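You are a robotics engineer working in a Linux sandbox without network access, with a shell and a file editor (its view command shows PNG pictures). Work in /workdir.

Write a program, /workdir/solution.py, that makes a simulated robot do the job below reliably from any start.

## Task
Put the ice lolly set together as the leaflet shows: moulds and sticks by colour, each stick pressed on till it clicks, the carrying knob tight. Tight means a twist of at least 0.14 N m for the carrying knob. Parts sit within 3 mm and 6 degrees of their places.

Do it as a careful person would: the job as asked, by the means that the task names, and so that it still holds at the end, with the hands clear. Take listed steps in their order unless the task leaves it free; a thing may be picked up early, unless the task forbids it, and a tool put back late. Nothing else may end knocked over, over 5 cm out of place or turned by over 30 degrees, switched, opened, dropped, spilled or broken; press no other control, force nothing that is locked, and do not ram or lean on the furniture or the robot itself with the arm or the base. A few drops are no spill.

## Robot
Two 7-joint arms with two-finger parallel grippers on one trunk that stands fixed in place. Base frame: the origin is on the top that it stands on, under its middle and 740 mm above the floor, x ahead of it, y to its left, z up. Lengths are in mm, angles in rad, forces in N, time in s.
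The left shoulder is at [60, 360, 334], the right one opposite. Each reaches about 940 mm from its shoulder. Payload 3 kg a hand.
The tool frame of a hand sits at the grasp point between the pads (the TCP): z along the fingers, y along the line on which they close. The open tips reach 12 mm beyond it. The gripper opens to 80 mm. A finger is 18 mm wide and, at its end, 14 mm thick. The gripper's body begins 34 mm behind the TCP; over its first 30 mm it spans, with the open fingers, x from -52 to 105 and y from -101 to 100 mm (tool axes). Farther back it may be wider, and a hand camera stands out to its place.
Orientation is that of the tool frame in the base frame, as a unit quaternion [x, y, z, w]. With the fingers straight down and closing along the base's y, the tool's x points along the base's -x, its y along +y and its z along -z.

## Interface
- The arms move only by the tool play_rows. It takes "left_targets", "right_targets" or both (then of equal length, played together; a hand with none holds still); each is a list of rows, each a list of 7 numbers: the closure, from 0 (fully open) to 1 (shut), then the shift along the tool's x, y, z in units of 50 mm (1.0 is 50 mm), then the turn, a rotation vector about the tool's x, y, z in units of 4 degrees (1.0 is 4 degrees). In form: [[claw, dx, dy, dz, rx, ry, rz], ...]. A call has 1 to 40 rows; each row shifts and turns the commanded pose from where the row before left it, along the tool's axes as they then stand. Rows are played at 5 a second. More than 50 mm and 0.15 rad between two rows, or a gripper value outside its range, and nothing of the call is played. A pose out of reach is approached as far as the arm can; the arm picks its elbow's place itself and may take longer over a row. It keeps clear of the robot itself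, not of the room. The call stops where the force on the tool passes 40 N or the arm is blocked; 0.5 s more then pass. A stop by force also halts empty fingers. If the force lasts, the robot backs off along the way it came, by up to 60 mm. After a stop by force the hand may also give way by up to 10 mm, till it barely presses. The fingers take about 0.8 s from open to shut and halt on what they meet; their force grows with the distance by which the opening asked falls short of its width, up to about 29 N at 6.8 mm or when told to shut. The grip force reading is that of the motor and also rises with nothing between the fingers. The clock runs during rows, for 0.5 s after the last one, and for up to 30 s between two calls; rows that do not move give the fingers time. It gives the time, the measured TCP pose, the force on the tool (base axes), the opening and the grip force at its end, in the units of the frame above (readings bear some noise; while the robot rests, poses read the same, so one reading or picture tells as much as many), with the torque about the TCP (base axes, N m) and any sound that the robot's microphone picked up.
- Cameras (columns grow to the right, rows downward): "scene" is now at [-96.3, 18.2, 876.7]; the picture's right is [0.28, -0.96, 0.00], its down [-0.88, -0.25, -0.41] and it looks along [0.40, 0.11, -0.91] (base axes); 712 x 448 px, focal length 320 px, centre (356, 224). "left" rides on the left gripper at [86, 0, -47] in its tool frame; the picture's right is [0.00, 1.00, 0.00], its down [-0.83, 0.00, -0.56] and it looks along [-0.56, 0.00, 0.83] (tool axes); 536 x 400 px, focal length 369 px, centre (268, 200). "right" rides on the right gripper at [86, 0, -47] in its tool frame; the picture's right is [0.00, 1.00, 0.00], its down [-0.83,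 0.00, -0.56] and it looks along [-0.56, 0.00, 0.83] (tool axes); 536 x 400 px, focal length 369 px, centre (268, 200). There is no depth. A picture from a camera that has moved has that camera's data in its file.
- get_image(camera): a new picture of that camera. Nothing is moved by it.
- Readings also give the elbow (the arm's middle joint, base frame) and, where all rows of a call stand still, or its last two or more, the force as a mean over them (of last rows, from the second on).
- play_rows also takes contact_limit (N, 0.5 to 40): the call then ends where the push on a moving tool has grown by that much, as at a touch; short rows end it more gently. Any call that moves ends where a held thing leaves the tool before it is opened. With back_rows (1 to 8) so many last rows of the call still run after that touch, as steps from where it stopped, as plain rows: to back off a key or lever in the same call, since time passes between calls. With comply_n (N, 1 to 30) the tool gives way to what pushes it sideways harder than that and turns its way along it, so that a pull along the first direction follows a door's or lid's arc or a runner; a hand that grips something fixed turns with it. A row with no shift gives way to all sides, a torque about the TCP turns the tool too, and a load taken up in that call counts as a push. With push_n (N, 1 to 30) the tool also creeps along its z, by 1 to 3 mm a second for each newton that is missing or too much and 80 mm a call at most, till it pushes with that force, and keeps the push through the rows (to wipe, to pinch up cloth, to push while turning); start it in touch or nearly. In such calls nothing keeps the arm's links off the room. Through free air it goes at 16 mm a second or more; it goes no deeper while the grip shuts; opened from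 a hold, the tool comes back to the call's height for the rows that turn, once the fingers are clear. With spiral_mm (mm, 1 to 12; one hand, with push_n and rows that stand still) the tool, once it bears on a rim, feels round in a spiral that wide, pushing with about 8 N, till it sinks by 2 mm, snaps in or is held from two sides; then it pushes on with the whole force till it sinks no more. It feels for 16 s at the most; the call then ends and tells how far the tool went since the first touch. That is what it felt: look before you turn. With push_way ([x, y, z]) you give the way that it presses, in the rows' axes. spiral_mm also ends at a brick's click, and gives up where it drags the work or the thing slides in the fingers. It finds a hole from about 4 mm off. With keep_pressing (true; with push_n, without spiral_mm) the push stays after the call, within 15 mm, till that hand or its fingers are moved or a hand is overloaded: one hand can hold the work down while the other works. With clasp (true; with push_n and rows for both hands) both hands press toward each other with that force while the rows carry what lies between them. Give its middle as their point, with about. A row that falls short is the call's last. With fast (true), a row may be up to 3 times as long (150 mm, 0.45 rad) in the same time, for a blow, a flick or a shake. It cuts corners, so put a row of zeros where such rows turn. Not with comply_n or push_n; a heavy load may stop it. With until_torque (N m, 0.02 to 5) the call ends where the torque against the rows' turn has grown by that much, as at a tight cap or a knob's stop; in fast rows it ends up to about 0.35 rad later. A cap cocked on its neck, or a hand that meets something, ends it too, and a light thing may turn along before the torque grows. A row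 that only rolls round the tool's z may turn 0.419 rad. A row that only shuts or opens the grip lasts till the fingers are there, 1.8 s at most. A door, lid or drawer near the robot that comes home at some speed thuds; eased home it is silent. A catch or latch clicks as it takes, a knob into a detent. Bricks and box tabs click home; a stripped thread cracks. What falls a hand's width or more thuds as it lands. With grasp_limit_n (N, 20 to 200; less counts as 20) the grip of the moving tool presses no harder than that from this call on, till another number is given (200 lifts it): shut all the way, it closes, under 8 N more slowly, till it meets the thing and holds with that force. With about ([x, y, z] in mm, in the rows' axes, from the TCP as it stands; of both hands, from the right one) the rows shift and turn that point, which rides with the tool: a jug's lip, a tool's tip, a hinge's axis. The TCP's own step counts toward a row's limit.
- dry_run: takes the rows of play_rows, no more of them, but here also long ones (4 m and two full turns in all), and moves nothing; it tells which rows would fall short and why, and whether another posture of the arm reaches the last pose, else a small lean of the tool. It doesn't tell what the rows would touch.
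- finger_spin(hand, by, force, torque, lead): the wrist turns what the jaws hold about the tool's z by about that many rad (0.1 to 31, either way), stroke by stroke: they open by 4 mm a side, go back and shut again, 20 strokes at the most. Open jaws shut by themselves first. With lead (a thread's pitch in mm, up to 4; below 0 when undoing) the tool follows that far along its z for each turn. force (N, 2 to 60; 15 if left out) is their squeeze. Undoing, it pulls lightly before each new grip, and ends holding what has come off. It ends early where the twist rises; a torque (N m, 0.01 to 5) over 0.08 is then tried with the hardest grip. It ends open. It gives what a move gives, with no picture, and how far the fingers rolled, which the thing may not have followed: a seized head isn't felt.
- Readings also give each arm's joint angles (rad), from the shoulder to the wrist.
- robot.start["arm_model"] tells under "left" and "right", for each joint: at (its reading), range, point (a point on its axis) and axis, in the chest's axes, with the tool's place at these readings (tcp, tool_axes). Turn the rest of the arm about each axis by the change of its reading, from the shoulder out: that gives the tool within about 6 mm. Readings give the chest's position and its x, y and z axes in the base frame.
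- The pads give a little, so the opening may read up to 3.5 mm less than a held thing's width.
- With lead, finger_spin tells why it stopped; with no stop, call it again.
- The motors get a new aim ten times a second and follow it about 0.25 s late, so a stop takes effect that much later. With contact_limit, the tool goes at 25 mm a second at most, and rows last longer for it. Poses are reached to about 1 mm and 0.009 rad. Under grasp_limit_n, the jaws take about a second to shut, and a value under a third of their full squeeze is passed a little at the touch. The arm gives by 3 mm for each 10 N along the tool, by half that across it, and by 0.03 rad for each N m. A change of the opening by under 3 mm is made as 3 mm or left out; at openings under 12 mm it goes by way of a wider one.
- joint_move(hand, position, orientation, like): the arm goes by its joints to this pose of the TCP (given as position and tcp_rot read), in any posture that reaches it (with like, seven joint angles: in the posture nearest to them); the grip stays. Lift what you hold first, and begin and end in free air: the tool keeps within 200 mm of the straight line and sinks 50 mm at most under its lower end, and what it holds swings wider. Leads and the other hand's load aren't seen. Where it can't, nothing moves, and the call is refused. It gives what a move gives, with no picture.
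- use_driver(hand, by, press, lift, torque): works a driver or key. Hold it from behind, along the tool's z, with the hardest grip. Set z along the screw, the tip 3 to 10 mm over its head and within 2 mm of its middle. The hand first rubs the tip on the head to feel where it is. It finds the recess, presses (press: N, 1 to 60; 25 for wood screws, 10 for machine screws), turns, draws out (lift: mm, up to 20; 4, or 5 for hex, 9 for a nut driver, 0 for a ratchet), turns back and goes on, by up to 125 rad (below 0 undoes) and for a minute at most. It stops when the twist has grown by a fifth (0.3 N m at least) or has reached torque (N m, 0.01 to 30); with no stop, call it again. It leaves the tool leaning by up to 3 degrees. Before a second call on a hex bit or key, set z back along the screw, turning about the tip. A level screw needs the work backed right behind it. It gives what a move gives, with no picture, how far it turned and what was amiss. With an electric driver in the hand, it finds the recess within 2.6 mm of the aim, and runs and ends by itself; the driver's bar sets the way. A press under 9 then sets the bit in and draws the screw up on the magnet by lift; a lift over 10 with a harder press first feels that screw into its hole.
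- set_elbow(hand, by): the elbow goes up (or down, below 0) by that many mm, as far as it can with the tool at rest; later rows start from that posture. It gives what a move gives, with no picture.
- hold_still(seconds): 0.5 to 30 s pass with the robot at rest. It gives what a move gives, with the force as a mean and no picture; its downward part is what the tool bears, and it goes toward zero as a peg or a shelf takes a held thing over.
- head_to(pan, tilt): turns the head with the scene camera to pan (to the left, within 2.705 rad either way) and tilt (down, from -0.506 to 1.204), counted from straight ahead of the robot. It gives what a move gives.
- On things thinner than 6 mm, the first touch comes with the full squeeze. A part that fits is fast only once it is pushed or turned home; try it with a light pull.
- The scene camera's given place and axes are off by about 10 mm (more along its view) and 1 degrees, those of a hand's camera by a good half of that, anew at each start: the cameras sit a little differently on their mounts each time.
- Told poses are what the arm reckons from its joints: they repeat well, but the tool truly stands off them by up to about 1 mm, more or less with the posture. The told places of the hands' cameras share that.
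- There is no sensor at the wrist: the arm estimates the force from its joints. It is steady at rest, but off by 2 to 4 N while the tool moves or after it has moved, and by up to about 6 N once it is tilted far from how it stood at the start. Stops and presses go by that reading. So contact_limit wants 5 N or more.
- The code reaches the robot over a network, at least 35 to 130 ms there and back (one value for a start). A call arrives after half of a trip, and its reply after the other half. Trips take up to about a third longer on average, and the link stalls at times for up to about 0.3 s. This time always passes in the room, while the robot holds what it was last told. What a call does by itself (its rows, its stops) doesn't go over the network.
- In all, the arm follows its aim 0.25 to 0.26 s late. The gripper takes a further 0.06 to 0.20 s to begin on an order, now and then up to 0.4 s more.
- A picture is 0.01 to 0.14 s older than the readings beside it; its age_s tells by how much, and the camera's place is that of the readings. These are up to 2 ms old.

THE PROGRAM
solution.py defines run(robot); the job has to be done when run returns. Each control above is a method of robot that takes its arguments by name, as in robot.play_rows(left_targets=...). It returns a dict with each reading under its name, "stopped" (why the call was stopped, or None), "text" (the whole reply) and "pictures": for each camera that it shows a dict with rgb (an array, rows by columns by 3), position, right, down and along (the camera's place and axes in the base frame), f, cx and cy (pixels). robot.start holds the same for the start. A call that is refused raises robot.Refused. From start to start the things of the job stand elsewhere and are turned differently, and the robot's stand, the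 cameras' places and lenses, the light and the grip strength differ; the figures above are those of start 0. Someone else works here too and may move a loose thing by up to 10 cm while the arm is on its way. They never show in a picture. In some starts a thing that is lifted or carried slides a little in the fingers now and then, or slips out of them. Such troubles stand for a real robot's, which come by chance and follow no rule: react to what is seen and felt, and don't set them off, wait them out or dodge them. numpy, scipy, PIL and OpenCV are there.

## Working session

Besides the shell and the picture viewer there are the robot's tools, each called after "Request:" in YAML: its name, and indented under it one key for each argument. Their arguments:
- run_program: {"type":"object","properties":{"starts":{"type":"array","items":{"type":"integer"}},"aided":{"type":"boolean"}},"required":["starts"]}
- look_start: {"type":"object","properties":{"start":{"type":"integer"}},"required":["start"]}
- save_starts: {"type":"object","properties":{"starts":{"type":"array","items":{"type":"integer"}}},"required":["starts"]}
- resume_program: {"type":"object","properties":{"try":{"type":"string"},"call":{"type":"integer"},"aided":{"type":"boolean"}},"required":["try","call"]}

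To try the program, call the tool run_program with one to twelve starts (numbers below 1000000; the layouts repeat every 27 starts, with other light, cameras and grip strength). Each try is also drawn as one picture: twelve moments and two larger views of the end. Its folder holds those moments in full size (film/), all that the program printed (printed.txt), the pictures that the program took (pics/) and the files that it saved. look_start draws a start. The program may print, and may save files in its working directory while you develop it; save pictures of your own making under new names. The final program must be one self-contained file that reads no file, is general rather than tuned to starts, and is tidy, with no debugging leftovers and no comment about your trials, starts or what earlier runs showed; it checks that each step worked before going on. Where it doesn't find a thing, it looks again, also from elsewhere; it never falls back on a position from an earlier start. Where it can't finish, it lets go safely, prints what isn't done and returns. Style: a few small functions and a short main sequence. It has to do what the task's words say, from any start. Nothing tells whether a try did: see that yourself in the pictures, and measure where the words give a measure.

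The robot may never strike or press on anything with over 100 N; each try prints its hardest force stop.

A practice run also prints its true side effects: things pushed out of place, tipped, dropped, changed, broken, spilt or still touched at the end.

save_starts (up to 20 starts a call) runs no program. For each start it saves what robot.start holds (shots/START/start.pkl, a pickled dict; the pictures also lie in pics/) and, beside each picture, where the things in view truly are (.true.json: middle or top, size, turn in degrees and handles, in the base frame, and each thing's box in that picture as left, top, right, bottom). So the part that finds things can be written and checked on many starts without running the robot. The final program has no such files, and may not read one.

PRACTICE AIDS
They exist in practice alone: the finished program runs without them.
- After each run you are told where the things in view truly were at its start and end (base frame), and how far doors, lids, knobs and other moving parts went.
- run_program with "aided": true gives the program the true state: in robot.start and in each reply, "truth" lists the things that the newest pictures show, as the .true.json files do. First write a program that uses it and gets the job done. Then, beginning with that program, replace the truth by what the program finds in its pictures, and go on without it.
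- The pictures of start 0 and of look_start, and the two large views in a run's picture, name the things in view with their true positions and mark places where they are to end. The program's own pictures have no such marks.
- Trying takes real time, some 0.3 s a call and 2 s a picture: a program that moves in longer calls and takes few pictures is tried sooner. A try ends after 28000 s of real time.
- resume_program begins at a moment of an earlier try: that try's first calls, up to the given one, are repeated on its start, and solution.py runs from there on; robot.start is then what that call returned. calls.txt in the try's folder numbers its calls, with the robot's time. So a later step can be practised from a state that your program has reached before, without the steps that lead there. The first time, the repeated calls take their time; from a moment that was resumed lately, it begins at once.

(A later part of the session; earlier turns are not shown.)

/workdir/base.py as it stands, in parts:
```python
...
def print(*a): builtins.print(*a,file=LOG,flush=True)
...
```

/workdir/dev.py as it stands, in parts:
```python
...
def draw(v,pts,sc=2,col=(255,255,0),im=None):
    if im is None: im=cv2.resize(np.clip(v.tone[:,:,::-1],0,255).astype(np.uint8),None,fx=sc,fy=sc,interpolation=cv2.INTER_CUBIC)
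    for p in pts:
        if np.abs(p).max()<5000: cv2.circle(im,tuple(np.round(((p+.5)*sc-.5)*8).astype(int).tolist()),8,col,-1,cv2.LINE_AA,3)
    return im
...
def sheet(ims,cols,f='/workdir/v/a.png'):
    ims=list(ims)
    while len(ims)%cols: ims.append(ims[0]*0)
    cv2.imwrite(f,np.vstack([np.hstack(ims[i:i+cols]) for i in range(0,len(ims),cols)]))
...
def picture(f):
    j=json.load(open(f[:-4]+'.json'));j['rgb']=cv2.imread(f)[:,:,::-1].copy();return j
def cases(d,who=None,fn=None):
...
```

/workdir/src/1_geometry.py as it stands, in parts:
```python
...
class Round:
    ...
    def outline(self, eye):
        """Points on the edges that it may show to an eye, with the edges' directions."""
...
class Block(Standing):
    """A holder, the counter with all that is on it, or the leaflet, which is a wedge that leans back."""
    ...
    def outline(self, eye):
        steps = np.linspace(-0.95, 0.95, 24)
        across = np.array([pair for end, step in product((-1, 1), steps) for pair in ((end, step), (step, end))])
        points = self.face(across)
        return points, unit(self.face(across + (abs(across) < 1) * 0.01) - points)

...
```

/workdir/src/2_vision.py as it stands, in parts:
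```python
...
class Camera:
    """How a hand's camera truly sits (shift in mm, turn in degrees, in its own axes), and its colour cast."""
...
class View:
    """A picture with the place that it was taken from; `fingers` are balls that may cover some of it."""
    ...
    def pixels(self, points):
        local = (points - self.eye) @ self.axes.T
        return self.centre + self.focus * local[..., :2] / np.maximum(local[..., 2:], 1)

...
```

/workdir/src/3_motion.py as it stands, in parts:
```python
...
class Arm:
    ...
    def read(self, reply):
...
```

```bash
cd /workdir && python - <<'E'
exec(open('/workdir/dev.py').read())
ims=[]
for c in cases('027_start21',['take_stock'],'refine'):
    V=c['a'][1];lf=c['a'][3][0];print(lf,len(V))
    for v in V:
        P=lf.outline(v.eye)[0];P=P[(P-v.eye)@v.axes[2]>30]
        px=v.pixels(P);ok=((px>0)&(px<[536,400])).all(1)
        if ok.sum()>8: ims.append((P[ok,2].max(),draw(v,px,sc=1)))
    break
ims.sort(key=lambda a:-a[0]);ims=[i for _,i in ims[:4]]
for f in ('runs/027_start21/pics/000_scene.png','runs/020_start18/pics/000_scene.png'):
    v=View(picture(f),Camera(),np.array([[0,0,-999,1.]]));b=lf if '027' in f else Block('leaflet',np.array([565,-40,0.]))
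    ims.append(cv2.resize(draw(v,v.pixels(b.outline(v.eye)[0]),sc=2)[:600,300:1104],(536,400)))
sheet(ims,3)
E
```

```text
Block(kind='leaflet', foot=array([512.21,  36.64,   0.  ]), yaw=np.float64(-0.3961245838661717)) 12
```

View /workdir/v/a.png

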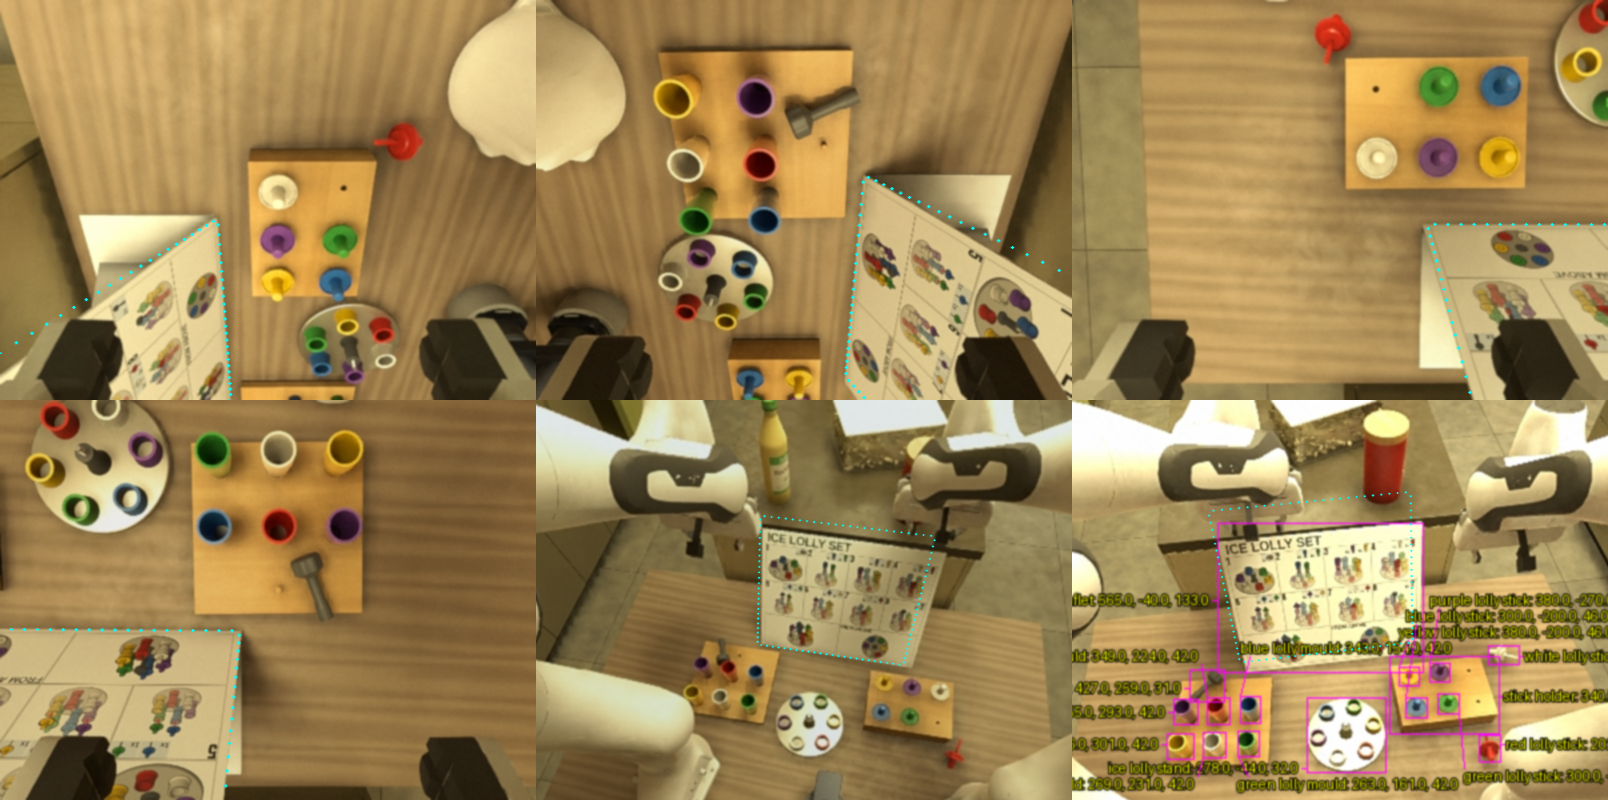

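```bash
cd /workdir && wc -l src/* && cat build.sh && cat src/1_geometry.py
```

```text
  432 src/1_geometry.py
  327 src/2_vision.py
  237 src/3_motion.py
  186 src/4_table.py
  403 src/5_job.py
 1585 total
#!/bin/bash
# build.sh [dev]  -> solution.py
cd /workdir; cat src/[1-9]_*.py > solution.py
[ -n "$1" ] && cat "$1" >> solution.py
python -m py_compile solution.py
"""Assemble the ice lolly set: six moulds, six sticks and the carrying knob, in the leaflet's order.

Lengths are in mm and, unless a name says otherwise, in the robot's base frame.
"""
from collections import Counter
from dataclasses import dataclass, field, replace
from functools import cache
from itertools import product

import cv2
import numpy as np
from scipy.ndimage import gaussian_filter
from scipy.spatial.distance import cdist
from scipy.spatial.transform import Rotation

# ---------------------------------------------------------------- geometry

EX, EY, UP = np.eye(3)
DOWN = np.diag([-1.0, 1.0, -1.0])


def norm(v):
    return np.sqrt(np.einsum("...i,...i", v, v))


def unit(v):
    return v / np.maximum(norm(v), 1e-9)[..., None]


def turn(axis, degrees):
    return Rotation.from_rotvec(np.radians(degrees) * np.asarray(axis, float)).as_matrix()


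def angle(a, b):
    return np.degrees(np.arccos(np.clip(unit(a) @ unit(b), -1, 1)))


def frame(axis, toward=EX):
    """Axes (as columns) with z along `axis` and x as near to `toward` as may be."""
    y = np.cross(axis, toward)
    y = unit(y if norm(y) > 1e-6 else np.cross(axis, toward + [0.3, 0.5, 0.7]))
    return np.stack([np.cross(y, axis), y, axis], 1)


def outside(*excess):
    """Signed distance to a box, given by how much a point exceeds it along each axis."""
    return np.sqrt((np.maximum(excess, 0) ** 2).sum(0)) + np.minimum(np.max(excess, 0), 0)


# Outlines of the round things as (height, radius), from their lower end up.
PROFILES = {
    "mould": [(0, 10.7), (1.2, 12), (25.5, 12), (29.5, 15), (48, 15), (52, 18), (73.4, 18), (73.5, 19),
              (75, 19)],
    "stick": [(-0.3, 1.8), (1, 3), (35.4, 3), (35.5, 13), (41.4, 14.8), (41.5, 21.9), (46.7, 22.6),
              (46.8, 8.2), (53, 7), (65, 7.8), (73, 7.3), (75.7, 5.3)],
    "knob": [(0.2, 8.4), (0.8, 8.9), (17, 8.9), (25, 7), (56.5, 7), (64.8, 18.4), (80, 18.5), (82, 16.2)],
    "socket": [(13.5, 18.6), (17, 16.5), (35, 16.6)],
    "plate": [(0, 86.6), (10, 86.4), (12, 85)],
    "post": [(12.8, 15.5), (19, 10.8), (50.4, 10.8), (50.5, 3.9), (64, 3.9)],
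    "pin": [(0, 3.5), (30, 3.5)],
}
PROFILES = {kind: np.array(rows, float) for kind, rows in PROFILES.items()}
# Rings (height, radius) that show on their upper faces.
RINGS = {"mould": [(75, 16)], "socket": [(34, 12.3)], "stick": [(46.7, 20.5)]}
# The same things as stacks of cylinders (from, to, radius), for keeping clear of them.
DRUMS = {
    "mould": [(0, 28, 12), (28, 50, 15), (50, 75, 18.6)],
    "stick": [(0, 36, 3), (36, 42, 14.5), (41.5, 46.5, 22.5), (46, 76, 7.7)],
    "knob": [(0, 62, 8.6), (61, 82, 19)],
    "socket": [(12, 35, 17)],
    "plate": [(0, 12, 87)],
    "post": [(12, 50, 11), (50, 64, 4)],
    "pin": [(0, 30, 3.5)],
}
BLOCKS = {"mould holder": (210, 210, 16), "stick holder": (150, 210, 44), "leaflet": (193, 411, 265),
          "counter": (500, 1000, 450)}
FLOORS = (0, BLOCKS["mould holder"][2], BLOCKS["stick holder"][2])
SOCKET_ORDER = ("yellow", "green", "blue", "purple", "white", "red")
SOCKET_CIRCLE = 62
SEAT_HEIGHT = {"mould": 12.3, "stick": 45.3, "knob": 50}


def cylindric(height, radius, bearing):
    return np.stack(np.broadcast_arrays(radius * np.cos(bearing), radius * np.sin(bearing), height), -1)


def flanks(profile):
    """Height, radius and slope at places all along a profile's sides."""
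    rows = []
    for low, high in zip(profile, profile[1:]):
        count = int((high - low)[0] / 2.4)
        rows += [(*(low + (high - low) * (i + 0.5) / count), (high - low)[1] / (high - low)[0])
                 for i in range(count)]
    return np.array(rows).T


def rims(kind):
    """A profile's outer corners as (height, radius, normals of the two faces, whether it is sharp)."""
    profile = np.vstack([PROFILES[kind][0] * [1, 0], PROFILES[kind], PROFILES[kind][-1] * [1, 0]])
    normals = unit(np.diff(profile, axis=0)) @ [[0, 1], [-1, 0]]
    found = [(*ring, np.array([[1.0, 0], [1, 0]]), True) for ring in RINGS.get(kind, ())]
    for corner, before, after in zip(profile[1:], normals, normals[1:]):
        if before[1] * after[0] - before[0] * after[1] > 0.2:
            found.append((*corner, np.array([before, after]), before @ after < 0.5))
    return found


FLANKS = {kind: flanks(profile) for kind, profile in PROFILES.items()}
RIMS = {kind: rims(kind) for kind in PROFILES}


@dataclass(eq=False)
class Round:
    """A round thing: `foot` is the middle of its lower end, `axis` points to its upper end."""
    kind: str
    colour: str
    foot: np.ndarray
    axis: np.ndarray = field(default_factory=UP.copy)

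    @property
    def key(self):
        return self.kind, self.colour

    @property
    def name(self):
        return "carrying knob" if self.kind == "knob" else f"{self.colour} {self.kind}"

    @property
    def middle(self):
        return self.at((PROFILES[self.kind][0, 0] + PROFILES[self.kind][-1, 0]) / 2)

    @property
    def span(self):
        return 87 if self.kind == "plate" else 23 + 40 * norm(self.axis[:2])

    @property
    def top(self):
        return self.middle[2] + 48

    def pieces(self):
        return [self]

    def at(self, height):
        return self.foot + height * self.axis

    def moved(self, rotation, shift):
        return replace(self, foot=rotation @ self.foot + shift, axis=rotation @ self.axis)

    def polar(self, points):
        offset = points - self.foot
        height = offset @ self.axis
        return height, np.sqrt(np.maximum(norm(offset) ** 2 - height ** 2, 0))

    def contains(self, points):
        height, radius = self.polar(points)
        return radius < np.interp(height, *PROFILES[self.kind].T, left=0, right=0) - 0.2

    def outline(self, eye):
        """Points on the edges that it may show to an eye, with the edges' directions."""
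        axes = frame(self.axis, eye - self.foot)
        away, _, above = (eye - self.foot) @ axes
        height, radius, slope = FLANKS[self.kind]
        cosine = (radius + slope * (above - height)) / max(away, 1e-6)
        grazed = np.tile(abs(cosine) < 0.98, 2)
        bearing = np.arccos(np.clip(cosine, -1, 1))
        bearing, (height, radius, slope) = np.append(bearing, -bearing), np.tile(FLANKS[self.kind], 2)
        points = [cylindric(height, radius, bearing)[grazed]]
        ways = [cylindric(np.ones_like(slope), slope, bearing)[grazed]]
        for height, radius, normals, sharp in RIMS[self.kind]:
            bearing = np.linspace(0, 2 * np.pi, int(np.clip(radius * 2.4, 8, 60)), endpoint=False)
            facing = np.stack([np.full_like(bearing, above - height), away * np.cos(bearing) - radius], 1)
            faces_seen = (facing @ normals.T > 0).sum(1)
            bearing = bearing[(faces_seen == 1) | (faces_seen == 2) & sharp]
            points.append(cylindric(height, radius, bearing))
            ways.append(cylindric(0, 1, bearing + np.pi / 2))
        return self.foot + np.vstack(points) @ axes.T, np.vstack(ways) @ axes.T

    def patches(self):
        """(colour, points, weight): where its colour is to be seen, and where not."""
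        profile = PROFILES[self.kind]
        heights = np.linspace(profile[0, 0] + 3, profile[-1, 0] - 3, 54)
        if self.kind == "stick":
            heights[::3] = 44
        if self.kind == "mould" and self.axis[2] > 0.8 and self.foot[2] < 30:
            heights[:] = 74  # seen from above, its glossy side mirrors the table
        radii, bearings = np.interp(heights, *profile.T), np.arange(54) * 2.4
        inner = cylindric(heights, np.maximum(radii - 3, 0), bearings)
        outer = cylindric(heights.mean() + 1.2 * (heights - heights.mean()), radii + 8, bearings)
        return [(self.colour, self.foot + points @ frame(self.axis).T, weight)
                for points, weight in ((inner, 1), (outer, -0.6))]

    def distance(self, points):
        height, radius = self.polar(points)
        return np.min([outside(np.maximum(low - height, height - high), radius - size)
                       for low, high, size in DRUMS[self.kind]], 0)


class Standing:
    """Something that stands flat on the table, with its `foot` there and turned by `yaw` degrees."""

    @property
    def middle(self):
        return self.foot

    def moved(self, rotation, shift):
        return replace(self, foot=rotation @ self.foot + shift,
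                       yaw=self.yaw + np.degrees(np.arctan2(rotation[1, 0], rotation[0, 0])))


@dataclass(eq=False)
class Block(Standing):
    """A holder, the counter with all that is on it, or the leaflet, which is a wedge that leans back."""
    kind: str
    foot: np.ndarray
    yaw: float = 0.0

    @property
    def span(self):
        return np.hypot(*BLOCKS[self.kind][:2]) / 2

    @property
    def top(self):
        return BLOCKS[self.kind][2]

    def pieces(self):
        return [self]

    def face(self, across):
        """Points of the upper face, given from -1 to 1 along its two sides."""
        length, width, height = BLOCKS[self.kind]
        u, v = np.asarray(across, float).T
        z = height * (u + 1) / 2 if self.kind == "leaflet" else np.full_like(u, height)
        return self.foot + np.stack([u * length / 2, v * width / 2, z], 1) @ turn(UP, self.yaw).T

    def outline(self, eye):
        steps = np.linspace(-0.95, 0.95, 24)
        across = np.array([pair for end, step in product((-1, 1), steps) for pair in ((end, step), (step, end))])
        points = self.face(across)
        return points, unit(self.face(across + (abs(across) < 1) * 0.01) - points)

    def patches(self):
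        steps = np.linspace(-1, 1, 14)
        border = np.array([pair for end, step in product((-1, 1), steps) for pair in ((end, step), (step, end))])
        margin = 24 / np.array(BLOCKS[self.kind][:2])
        inner, outer = self.face(border * (1 - margin)), self.face(border * (1 + margin))
        colour = "white" if self.kind == "leaflet" else "wood"
        return [(colour, inner[inner[:, 2] < 90], 1), (colour, outer[outer[:, 2] < 90], -1)]

    def contains(self, points):
        return self.distance(points) < (-4 if self.kind == "leaflet" else -0.2)

    def distance(self, points):
        size = np.array(BLOCKS[self.kind], float)
        local = (points - self.foot) @ turn(UP, self.yaw) - UP * size[2] / 2
        box = outside(*np.moveaxis(abs(local) - size / 2, -1, 0))
        if self.kind != "leaflet":
            return box
        return np.maximum(box, local @ unit(np.array([-size[2], 0, size[0]])) - 3)


@dataclass(eq=False)
class Stand(Standing):
    """The stand with the (kind, colour) of all that is on it."""
    foot: np.ndarray
    yaw: float = 0.0
    fitted: tuple = ()

    def socket(self, colour):
        if colour not in SOCKET_ORDER:
            return self.foot
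        bearing = np.radians(self.yaw + 60 * SOCKET_ORDER.index(colour))
        return self.foot + SOCKET_CIRCLE * np.array([np.cos(bearing), np.sin(bearing), 0])

    def seat(self, kind, colour):
        return Round(kind, colour, self.socket(colour) + UP * SEAT_HEIGHT[kind])

    def patches(self):
        bearings = np.arange(8) * np.pi / 4
        return [(colour, self.socket(colour) + cylindric(87 if ("mould", colour) in self.fitted else 32, 15, bearings),
                 0.2) for colour in SOCKET_ORDER if colour != "white"]

    def pieces(self):
        return ([Round("plate", "white", self.foot), Round("post", "grey", self.foot)]
                + [Round("socket", colour, self.socket(colour)) for colour in SOCKET_ORDER]
                + [self.seat(*part) for part in self.fitted])


# ---------------------------------------------------------------- the arm's shape and joints

LOW = np.array([-2.862, -1.728, -2.862, 0.105, -2.862, -0.576, -3.648])
HIGH = np.array([2.862, 1.728, 2.862, 3.037, 2.862, 3.124, 2.077])
MIRROR = {"left": np.array([-1, 1, -1, 1, -1, 1, -1]), "right": np.ones(7)}
SHOULDER = {"left": np.array([60.0, 360, 334]), "right": np.array([60.0, -360, 334])}
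UPPER_ARM, FOREARM, HAND = np.array([[82.5, 0, 316], [-82.5, 0, 384], [-88, 0, 207]])
CAMERA = np.array([86.0, 0, -47])


def joint(axis, radians):
    """Rotation matrices about a base axis (0, 1 or 2) for an array of angles."""
    i, j = (axis + 1) % 3, (axis + 2) % 3
    matrix = np.zeros(np.shape(radians) + (3, 3))
    matrix[..., axis, axis] = 1
    matrix[..., i, i] = matrix[..., j, j] = np.cos(radians)
    matrix[..., j, i] = np.sin(radians)
    matrix[..., i, j] = -np.sin(radians)
    return matrix


def forward(side, posture):
    """Tool position, tool axes and balls (x, y, z, radius) that cover the arm's links."""
    q = np.asarray(posture) * MIRROR[side]
    base = joint(2, q[..., 0])
    upper = base @ joint(1, q[..., 1]) @ joint(2, q[..., 2])
    lower = upper @ joint(1, q[..., 3])
    twisted = lower @ joint(2, q[..., 4])
    hand = twisted @ joint(1, q[..., 5])
    elbow = SHOULDER[side] + upper @ UPPER_ARM
    wrist = elbow + lower @ FOREARM
    links = [(SHOULDER[side], base, [(0, -65, 0, 65), (0, 65, 0, 65)]),
             (SHOULDER[side], upper, [(0, 0, 120, 65), (0, 0, 220, 62)]),
             (elbow, lower, [(0, -50, 0, 62), (0, 50, 0, 62), (-82, 0, 100, 62), (-82, 0, 170, 58)]),
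             (wrist, twisted, [(0, 45, -150, 48), (0, 80, -75, 40), (0, 65, 0, 58), (0, -10, 0, 55)]),
             (wrist, hand, [(-88, 0, -35, 50), (-88, 0, 25, 50)])]
    balls = []
    for origin, axes, local in links:
        for *centre, radius in local:
            place = origin + axes @ np.array(centre, float)
            balls.append(np.concatenate([place, np.full(place.shape[:-1] + (1,), radius)], -1))
    return wrist + hand @ HAND, hand @ joint(2, q[..., 6]), np.stack(balls, -2)


def postures(side, position, axes, count=90):
    """All postures that put the tool at this pose, for `count` settings of the last joint."""
    roll = np.linspace(LOW[6], HIGH[6], count) * MIRROR[side][6]
    hand = axes @ joint(2, -roll)
    span = position - hand @ HAND - SHOULDER[side]
    a, b = norm(UPPER_ARM), norm(FOREARM)
    with np.errstate(invalid="ignore"):
        bend = (np.arccos(((span ** 2).sum(1) - a * a - b * b) / (2 * a * b))
                + np.arcsin(UPPER_ARM[0] / a) - np.arcsin(FOREARM[0] / b))
        in_forearm = UPPER_ARM @ joint(1, bend) + FOREARM
        in_hand = np.einsum("nji,nj->ni", hand, span)
        spread = np.arccos(in_forearm[:, 2] / np.hypot(in_hand[:, 0], in_hand[:, 2]))
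    found = []
    for way in (1, -1):
        nod = (np.arctan2(-in_hand[:, 0], in_hand[:, 2]) + way * spread + 1) % (2 * np.pi) - 1
        seen = np.einsum("nij,nj->ni", joint(1, nod), in_hand) * np.sign(in_forearm[:, :1])
        twist = -np.arctan2(seen[:, 1], seen[:, 0])
        upper = hand @ joint(1, -nod) @ joint(2, -twist) @ joint(1, -bend)
        for lean in (1, -1):
            found.append(np.stack([np.arctan2(lean * upper[:, 1, 2], lean * upper[:, 0, 2]),
                                   lean * np.arccos(np.clip(upper[:, 2, 2], -1, 1)),
                                   np.arctan2(lean * upper[:, 2, 1], -lean * upper[:, 2, 0]),
                                   bend, twist, nod, roll], 1))
    found = np.vstack(found)
    swivel, lean, twist = found[:, :3].T
    # With the upper arm about upright, the first and the third joint turn about one axis; the first is to do it.
    upright = (abs(lean) < 0.25) & (abs(lean * np.sin(twist)) < 0.02)
    in_plane = np.stack([(swivel + twist + np.pi) % (2 * np.pi) - np.pi, lean * np.cos(twist), 0 * twist], 1)
    found[upright, :3] = in_plane[upright]
    found *= MIRROR[side]
    return found[((found >= LOW) & (found <= HIGH)).all(1)]


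def strain(posture):
    """How awkward a posture is: near the joints' ends, or far from elbow up and wrist straight."""
    room = np.minimum(posture - LOW, HIGH - posture)
    return ((np.maximum(0.4 - room, 0) ** 2).sum(-1) * 25 + 0.5 * posture[..., 2] ** 2
            + 0.15 * posture[..., 4] ** 2 + 0.1 * posture[..., 0] ** 2
            + 3 * np.maximum(0.9 - posture[..., 3], 0))


def finger_balls(gap):
    """Balls (x, y, z, radius) in the tool frame that cover the fingers at this opening."""
    finger = [(x, y, z, 3) for x, y, z in product((-6.5, 0, 6.5), (3, 7.5, 12), (9, 4, -1, -6))]
    finger += [(x, y + slant, z, 4) for x, y, (z, slant)
               in product((-6.5, 0, 6.5), (5, 12), ((-12, 2), (-18, 5), (-24, 8), (-31, 10)))]
    return np.array([(x, way * (gap / 2 + y), z, r) for way in (1, -1) for x, y, z, r in finger])


@cache
def hand_balls(gap):
    """The same for the whole hand, with its camera."""
    balls = [(x, y, -44, 10) for x, y in product((-11, 0, 11), np.linspace(-92, 92, 21))]
    balls += [(x, y, z, 16) for x, y, z in product((-15, 15), np.linspace(-87, 87, 10), (-68, -97))]
    balls += [(-41, y, z, 14) for y, z in product((-8, 8), (-58, -75))]
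    balls += [(91, 0, -57, 26), (62, 0, -73, 12), (45, 0, -84, 12), (0, 0, -140, 47),
              (0, 68, -135, 26), (0, -68, -135, 26)]
    return np.vstack([finger_balls(gap), balls])


def part_balls(part):
    """Balls that cover a round part."""
    rim = frame(part.axis)[:, :2] @ [np.cos(np.arange(10) * np.pi / 5), np.sin(np.arange(10) * np.pi / 5)]
    balls = []
    for low, high, radius in DRUMS[part.kind]:
        size = min(radius, (high - low) / 2, 8)
        for height in np.linspace(low + size, high - size, 1 + int((high - low) / size / 1.5)):
            spokes = rim.T * (radius - size) if radius > size + 1 else np.zeros((1, 3))
            balls += [(*(part.at(height) + spoke), size) for spoke in spokes]
    return np.array(balls)


def carried(balls, position, axes):
    """Balls given in a tool frame, in the base frame (for one pose or an array of poses)."""
    centres = np.asarray(position)[..., None, :] + balls[:, :3] @ np.swapaxes(axes, -1, -2)
    return np.concatenate([centres, np.broadcast_to(balls[:, 3:], centres.shape[:-1] + (1,))], -1)


def clearance(balls, things):
    """The least distance from the balls to the table and these things, told up to 40."""
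    centres, radii = balls[..., :3].reshape(-1, 3), balls[..., 3].ravel()
    gaps = np.minimum(centres[:, 2] - radii, 40)
    lowest = centres[:, 2] - radii - 40
    for thing in things:
        near = np.flatnonzero(lowest < thing.top)
        near = near[norm(centres[near, :2] - thing.middle[:2]) < thing.span + radii[near] + 40]
        if len(near):
            gaps[near] = np.minimum(gaps[near], thing.distance(centres[near]) - radii[near])
    return gaps.reshape(balls.shape[:-1]).min(-1)


def separation(balls, others):
    """The least distance between two sets of balls."""
    apart = (cdist(balls[..., :3].reshape(-1, 3), others[:, :3]) - others[:, 3]).min(1)
    return (apart.reshape(balls.shape[:-1]) - balls[..., 3]).min(-1)


# Balls that cover the mast with its foot, and the two arm bases.
TRUNK = np.array([(0, 0, 25, 58), (25, 0, 80, 56)] + [(0, 0, z, 34) for z in range(130, 900, 35)]
                 + [(60, y, z, 100) for y in (-360, 360) for z in (0, 55, 110)]
                 + [(60, y, z, 70) for y in (-360, 360) for z in (190, 240, 290, 334)], float)
```

```bash
cd /workdir && cat src/2_vision.py
```

```text
# ---------------------------------------------------------------- seeing

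# Each colour as a line, from pale to deep, in (log red/green, log green/blue) beside the table's colour.
HUES = {"table": ((0.01, 0.0), (0.02, 0.03)), "wood": ((0.04, 0.18), (0.13, 0.3)),
        "neutral": ((-0.1, -0.12), (-0.2, -0.3)), "yellow": ((-0.03, 0.45), (0.2, 2)),
        "red": ((0.35, 0.05), (1.6, -0.1)), "purple": ((0.05, -0.42), (0.6, -1.1)),
        "blue": ((-0.3, -0.42), (-1, -0.8)), "green": ((-0.25, 0.25), (-1.2, 0.8))}


def hue_tables():
    """For each colour, how likely a pixel is of it, over a grid of hues from -2 to 2."""
    grid = np.stack(np.meshgrid(*[np.linspace(-2, 2, 201)] * 2), -1)
    odds = {}
    for colour, (pale, deep) in HUES.items():
        way = np.subtract(deep, pale)
        share = np.clip((grid - pale) @ way / (way @ way), 0, 1)
        odds[colour] = np.exp(-norm(grid - pale - share[..., None] * way) / 0.04)
    return {colour: (odd / sum(odds.values())).astype(np.float32) for colour, odd in odds.items()}


HUE_TABLES = hue_tables()


@dataclass
class Camera:
    """How a hand's camera truly sits (shift in mm, turn in degrees, in its own axes), and its colour cast."""
    error: np.ndarray = field(default_factory=lambda: np.zeros(6))
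    cast: np.ndarray = None
    calibrated: bool = False


def sample(image, pixels):
    pixels = np.asarray(pixels, np.float32)
    return cv2.remap(image, pixels[..., 0], pixels[..., 1], cv2.INTER_LINEAR, borderMode=cv2.BORDER_REPLICATE)


def contrast(one, other):
    """How much two tones differ; hue counts for more than brightness, which shadows change too."""
    mean, change = (one + other) / 2, other - one
    lighter = (change * unit(mean + 10)).sum(-1) ** 2
    return np.sqrt(6 * np.maximum((change ** 2).sum(-1) - lighter, 0) + lighter / 2) / (norm(mean) + 60)


class View:
    """A picture with the place that it was taken from; `fingers` are balls that may cover some of it."""

    def __init__(self, picture, camera, fingers):
        self.camera, self.fingers = camera, fingers
        self.focus, self.centre = picture["f"], np.array([picture["cx"], picture["cy"]]) - 0.5
        self.told_eye = np.array(picture["position"], float)
        self.told_axes = Rotation.from_matrix([picture[way] for way in ("right", "down", "along")]).as_matrix()
        self.tone = cv2.GaussianBlur(picture["rgb"].astype(np.float32), (0, 0), 0.7)
        shade = np.log(self.tone + 10)
        hue = shade[..., :2] - shade[..., 1:]
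        if camera.cast is None:
            camera.cast = np.median(hue, (0, 1))
        self.hue, self.light = hue - camera.cast, shade[..., 1] - np.median(shade[..., 1])
        self.settle()

    def settle(self):
        """Take the camera's error as it is now known into account."""
        self.eye = self.told_eye + self.camera.error[:3] @ self.told_axes
        self.axes = turn(self.camera.error[3:], 1).T @ self.told_axes
        self.clear = np.zeros(self.tone.shape[:2], np.uint8)
        self.clear[3:-3, 3:-3] = 1
        depths = (self.fingers[:, :3] - self.eye) @ self.axes[2]
        for ball, depth in zip(self.fingers[depths > 20], depths[depths > 20]):
            spot = self.pixels(ball[:3]).round().astype(int).tolist()
            cv2.circle(self.clear, spot, int(self.focus * (ball[3] + 1.5) / depth), 0, -1)

    def pixels(self, points):
        local = (points - self.eye) @ self.axes.T
        return self.centre + self.focus * local[..., :2] / np.maximum(local[..., 2:], 1)

    def clear_of(self, block):
        """The pixels that show neither the fingers nor this block."""
        points = block.face(list(product(np.linspace(-1.03, 1.03, 9), repeat=2)))
        points = np.vstack([points, points * [1, 1, 0]])
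        pixels = self.pixels(points[(points - self.eye) @ self.axes[2] > 30]).astype(np.int32)
        mask = self.clear.copy()
        return cv2.fillConvexPoly(mask, cv2.convexHull(pixels), 0) if len(pixels) > 2 else mask

    def merit(self, point):
        """How much of a thing at this point the picture tells."""
        near = self.pixels(point + 25 * np.vstack([np.eye(3), -np.eye(3)]))
        return sample(self.clear, near[None]).mean() / norm(point - self.eye)

    def coloured(self, colour, shaded=0.0):
        """How likely each pixel is of this colour; in the shade, white and grey take on the table's hue."""
        table = HUE_TABLES.get(colour, HUE_TABLES["neutral"] + np.float32(shaded) * HUE_TABLES["table"])
        odds = sample(table, (self.hue + 2) * 50)
        if colour == "white":
            odds *= np.interp(self.light, (-0.3, 0.2), (0.7, 1))
        if colour == "grey":
            odds *= np.interp(self.light, (0, 0.35), (1, 0.2))
        return odds

    def shows(self, points, things):
        """Which of the points are in the picture and not behind one of these things."""
        shown = sample(self.clear, self.pixels(points)[None])[0] > 0
        ways = unit(self.eye - points)
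        rays = points[:, None] + ways[:, None] * (1.2 + np.linspace(0, 11, 50) ** 2 * 1.3)[:, None]
        reach = norm(points - points.mean(0)).max()
        for thing in things:
            if isinstance(thing, Round):
                aside = norm(np.cross(thing.middle - points.mean(0), unit(self.eye - points.mean(0))))
                if aside > reach + (90 if thing.kind == "plate" else 50):
                    continue
            shown[shown] = ~thing.contains(rays[shown]).any(1)
        return shown

    def outline(self, thing, around):
        """The points of a thing's outline that the picture shows, with the outline's direction at each."""
        points, ways = map(np.vstack, zip(*(piece.outline(self.eye) for piece in thing.pieces())))
        shown = self.shows(points, thing.pieces() + around)
        return points[shown], ways[shown]

    def edges_across(self, pixels, normals, reach):
        """Where edges lie on short lines through the pixels: offsets, and how clear the edge is at each."""
        steps = np.arange(-reach - 1, reach + 1.01, 0.5)
        along = normals @ [[0, 1], [-1, 0]]
        lines = pixels[:, None] + steps[:, None] * normals[:, None]
        tones = sum(sample(self.tone, lines + side * along[:, None]) for side in (-1.5, 0, 1.5)) / 3
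        slope, step = contrast(tones[:, :-2], tones[:, 2:]), contrast(tones[:, :-4], tones[:, 4:])
        before, here, after = slope[:, :-2], slope[:, 1:-1], slope[:, 2:]
        between = np.clip((before - after) / np.minimum(before - 2 * here + after, -1e-6), -1, 1)
        return steps[2:-2] + between / 4, ((here >= before) & (here > after)) * step ** 2 / (step ** 2 + 0.008)


def edge_terms(thing, view, around, reach):
    """For each visible point of the thing's outline: how it shifts in the picture when the thing or
    the camera shifts and turns, and the edges that lie near it."""
    points, ways = view.outline(thing, around)
    if len(points) < 2:
        return None
    pixels = view.pixels(points)
    normals = unit(view.pixels(points + 0.1 * ways) - pixels) @ [[0, 1], [-1, 0]]
    shift = np.stack([((view.pixels(points + 0.1 * way) - pixels) * normals).sum(1) * 10 for way in np.eye(3)], 1)
    slopes = np.hstack([shift, np.radians(np.cross(points - thing.middle, shift)), -shift @ view.axes.T,
                        -np.radians(np.cross(points - view.eye, shift)) @ view.axes.T])
    return slopes, *view.edges_across(pixels, normals, reach)


def rough_step(slopes, clarity, reach):
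    """The best of many random changes of the unknowns, drawn ever closer round the best so far."""
    random = np.random.default_rng(0)
    best = np.zeros((1, slopes.shape[1]))
    thin = slice(None, None, 1 + len(slopes) // 250)
    for count, scatter, blur in ((5000, 1, 5), (2500, 0.35, 3.5), (1500, 0.15, 2.2)):
        fits = cv2.GaussianBlur(clarity[thin].astype(np.float32), (0, 0), blur, sigmaY=0.01)
        trials = best[np.arange(count) % len(best)] + scatter * random.normal(size=(count, best.shape[1]))
        columns = np.clip((trials @ slopes[thin].T + reach) * 2 - 0.5, 0, fits.shape[1] - 1).astype(int)
        best = trials[np.argsort(-fits[np.arange(len(fits)), columns].sum(1))[:25]]
    return best[0]


def fine_step(slopes, offsets, clarity, step, so_far):
    """The change of the unknowns, near `step`, that lays the outline on the edges."""
    for width in np.geomspace(1.8, 0.8, 8):
        weights = clarity * np.exp(-0.5 * ((offsets - (slopes @ step)[:, None]) / width) ** 2)
        weights /= (weights.sum(1, keepdims=True) + 0.15) * width ** 2 * 3
        step = np.linalg.solve((slopes.T * weights.sum(1)) @ slopes + np.eye(len(step)),
                               slopes.T @ (weights * offsets).sum(1) - so_far)
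    return step


def refine(thing, views, spread, around=(), axes=np.eye(3), camera_spread=np.zeros(6), reaches=(12, 5, 3)):
    """Lay a thing's outline on the edges in the views.

    `spread` tells how far it may be off (mm along and degrees about `axes`); with `camera_spread` the
    views' camera is corrected as well. Returns the thing and the share of its outline that lies on edges.
    """
    scale = np.diag(np.append(spread, camera_spread).astype(float))
    scale[:3, :3], scale[3:6, 3:6] = axes @ scale[:3, :3], axes @ scale[3:6, 3:6]
    total = np.zeros(12)
    for reach in reaches:
        terms = [term for term in (edge_terms(thing, view, list(around), reach) for view in views) if term]
        if not terms:
            return thing, 0.0
        slopes, offsets, clarity = map(np.vstack, zip(*terms))
        boldness = min(1.5 * reach / reaches[0], 1)
        step = boldness * rough_step(boldness * slopes @ scale, clarity, reach) if reach > 6 else np.zeros(12)
        step = fine_step(slopes @ scale, offsets, clarity, step, total)
        total += step
        change = scale @ step
        spin = turn(change[3:6], 1)
        thing = thing.moved(spin, thing.middle + change[:3] - spin @ thing.middle)
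        if np.any(camera_spread):
            views[0].camera.error = views[0].camera.error + change[6:]
            for view in views:
                view.settle()
    misses = offsets - (slopes @ change)[:, None]
    return thing, (clarity * np.exp(-0.5 * misses ** 2)).max(1).sum() / (len(misses) + 8)


class Volume:
    """The colours that some views agree on, on a grid over the table."""
    CORNER, EXTENT = np.array([-40.0, -680, 0]), np.array([760, 1400, 104])

    def __init__(self, views, step, leaflet=None):
        """With the leaflet given, it is left out, and so are wide colourless areas such as the floor."""
        self.views, self.step, self.leaflet, self.known = views, step, leaflet, {}
        ticks = [np.arange(low, low + size + 1, step, dtype=np.float32) for low, size in zip(self.CORNER, self.EXTENT)]
        self.points = np.stack(np.meshgrid(*ticks, indexing="ij"), -1)
        self.shape = self.points.shape[:3]
        self.pixels = [view.pixels(self.points.reshape(self.shape[0], -1, 3)).astype(np.float32) for view in views]
        self.masks = [view.clear_of(leaflet) if leaflet else view.clear for view in views]
        self.count = sum(map(sample, self.masks, self.pixels))

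    def of(self, colour):
        if colour not in self.known:
            total = 0
            for view, mask, pixels in zip(self.views, self.masks, self.pixels):
                odds = view.coloured(colour) * mask
                if self.leaflet and colour not in HUES:
                    size = int(100 * view.focus / view.eye[2])
                    odds *= np.interp(cv2.blur(odds, (size, size)), (0.25, 0.55), (1, 0.35))
                total += sample(cv2.GaussianBlur(odds, (0, 0), self.step / 4), pixels)
            self.known[colour] = (total / (self.count + np.float32(0.5))).reshape(self.shape)
        return self.known[colour]

    def spots(self, colour, taken):
        """The grid cells (as flat indices) with the most marked patches of a colour, away from taken places."""
        size = 8 / self.step
        dense = gaussian_filter(self.of(colour)[..., :int(90 / self.step)], size).max(2)
        marked = dense - 0.7 * gaussian_filter(dense, 4 * size)
        marked[taken(self.points[:, :, 3])] = -1
        return np.argsort(-marked.ravel())[:1200]

    def search(self, candidates, cells=None, count=4):
        """Slide the candidates, given about the origin, over the table; returns the best fits that differ."""
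        if cells is None:
            cells = np.flatnonzero((abs(self.points[:, :, 0, 1]) < 540) & (self.points[:, :, 0, 0] > 90))
        strides = np.array([self.shape[1] * self.shape[2], self.shape[2], 1])
        scores = np.zeros((len(candidates), len(cells)), np.float32)
        for score, candidate in zip(scores, candidates):
            for colour, points, weight in candidate.patches():
                offsets = np.round(points / self.step).astype(int)
                offsets[:, 2] = offsets[:, 2].clip(0, self.shape[2] - 1)
                places = cells * self.shape[2] + (offsets @ strides)[:, None]
                score += weight * self.of(colour).take(places, mode="clip").mean(0)
        shifts = self.points[:, :, 0].reshape(-1, 3)[cells]
        ways = np.array([getattr(candidate, "axis", UP) for candidate in candidates])
        found = []
        for _ in range(count):
            best, cell = np.unravel_index(scores.argmax(), scores.shape)
            found.append((scores[best, cell], candidates[best].moved(np.eye(3), shifts[cell])))
            scores[np.ix_(ways @ ways[best] > 0.8, norm(shifts - shifts[cell]) < 25)] = -1
        return found


def lowest(kind, tilt):
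    """The height of a tilted part's lowest point above its foot."""
    return (PROFILES[kind] @ [np.cos(np.radians(tilt)), -np.sin(np.radians(tilt))]).min()


def resting(kind, colour, tilts):
    """A part over the origin, at these tilts and all bearings, at the heights that it may rest at."""
    candidates = []
    for tilt in tilts:
        for bearing in np.linspace(0, 360, max(1, round(18 * np.sin(np.radians(tilt)))), endpoint=False):
            axis = turn(UP, bearing) @ turn(EY, tilt) @ UP
            for floor in (0, 4, 8, 16) if tilt < 20 else (8, *FLOORS):
                candidates.append(Round(kind, colour, UP * (floor - lowest(kind, tilt)) - axis * [38, 38, 0], axis))
    return candidates


def colour_share(part, views, around):
    """How much of what is to be seen of a part has its colour."""
    points = part.patches()[0][1]
    odds = [sample(view.coloured(part.colour, 0.6), view.pixels(points)[None])[0][view.shows(points, around)]
            for view in views]
    return np.concatenate(odds).sum() / (sum(map(len, odds)) + 10)


def rests(part, around):
    """Whether a part could rest there: on something, and not sunk into it but for its lower end."""
    balls = part_balls(part)
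    upper = balls[part.polar(balls[:, :3])[0] > 38]
    return clearance(balls, around).min() < 6 and clearance(upper, around).min() > -7


def match(guess, views, around, spread=(3, 3, 3, 7, 7, 7), reaches=(12, 7, 3), axes=np.eye(3)):
    """A part near the guess as the views show it, with a score from 0 to 1 for how well it matches them."""
    views = sorted(views, key=lambda view: -view.merit(guess.middle))[:5]
    part, edges = refine(guess, views, spread, around, axes, reaches=reaches)
    return edges * np.sqrt(colour_share(part, views, around)), part


def find_part(kind, colour, volume, around):
    """The best match for a part anywhere on the table."""
    rivals = [thing for thing in around if thing.kind in ("socket", "post", *SEAT_HEIGHT) and thing.colour == colour]

    def taken(points):
        near = [norm((points - thing.middle)[..., :2]) < 20 for thing in rivals]
        near.append(volume.leaflet.distance(points) < 0)
        return np.any(near + [norm(points[..., :2] - ball[:2]) < ball[3] for ball in TRUNK], 0)

    cells = volume.spots(colour, taken)
    best = 0.0, None
    for tilts in ((0,), (12, 30, 65, 82, 100, 119, 180)):
        for _, guess in volume.search(resting(kind, colour, tilts), cells, 8):
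            score, part = match(guess, volume.views, around)
            if score > best[0] and rests(part, around):
                best = score, part
            if best[0] > 0.52:
                return best
    return best


def find_parts(wanted, views, around):
    """(score, part) for the wanted (kind, colour) that the views show; where two claim one spot, the better has it."""
    volume, found = Volume(views, 4, next(thing for thing in around if thing.kind == "leaflet")), {}
    claims = {key: find_part(*key, volume, around) for key in wanted}
    while claims:
        key = max(claims, key=lambda key: claims[key][0])
        score, part = claims.pop(key)
        if score < 0.3:
            break
        found[key], around = (score, part), around + [part]
        for other, (score, rival) in claims.items():
            if score < 0.4 or norm(rival.middle - part.middle) < 30:
                if score == 0 or norm(rival.middle - part.middle) < 90:
                    claims[other] = find_part(*other, volume, around)
    return found
```

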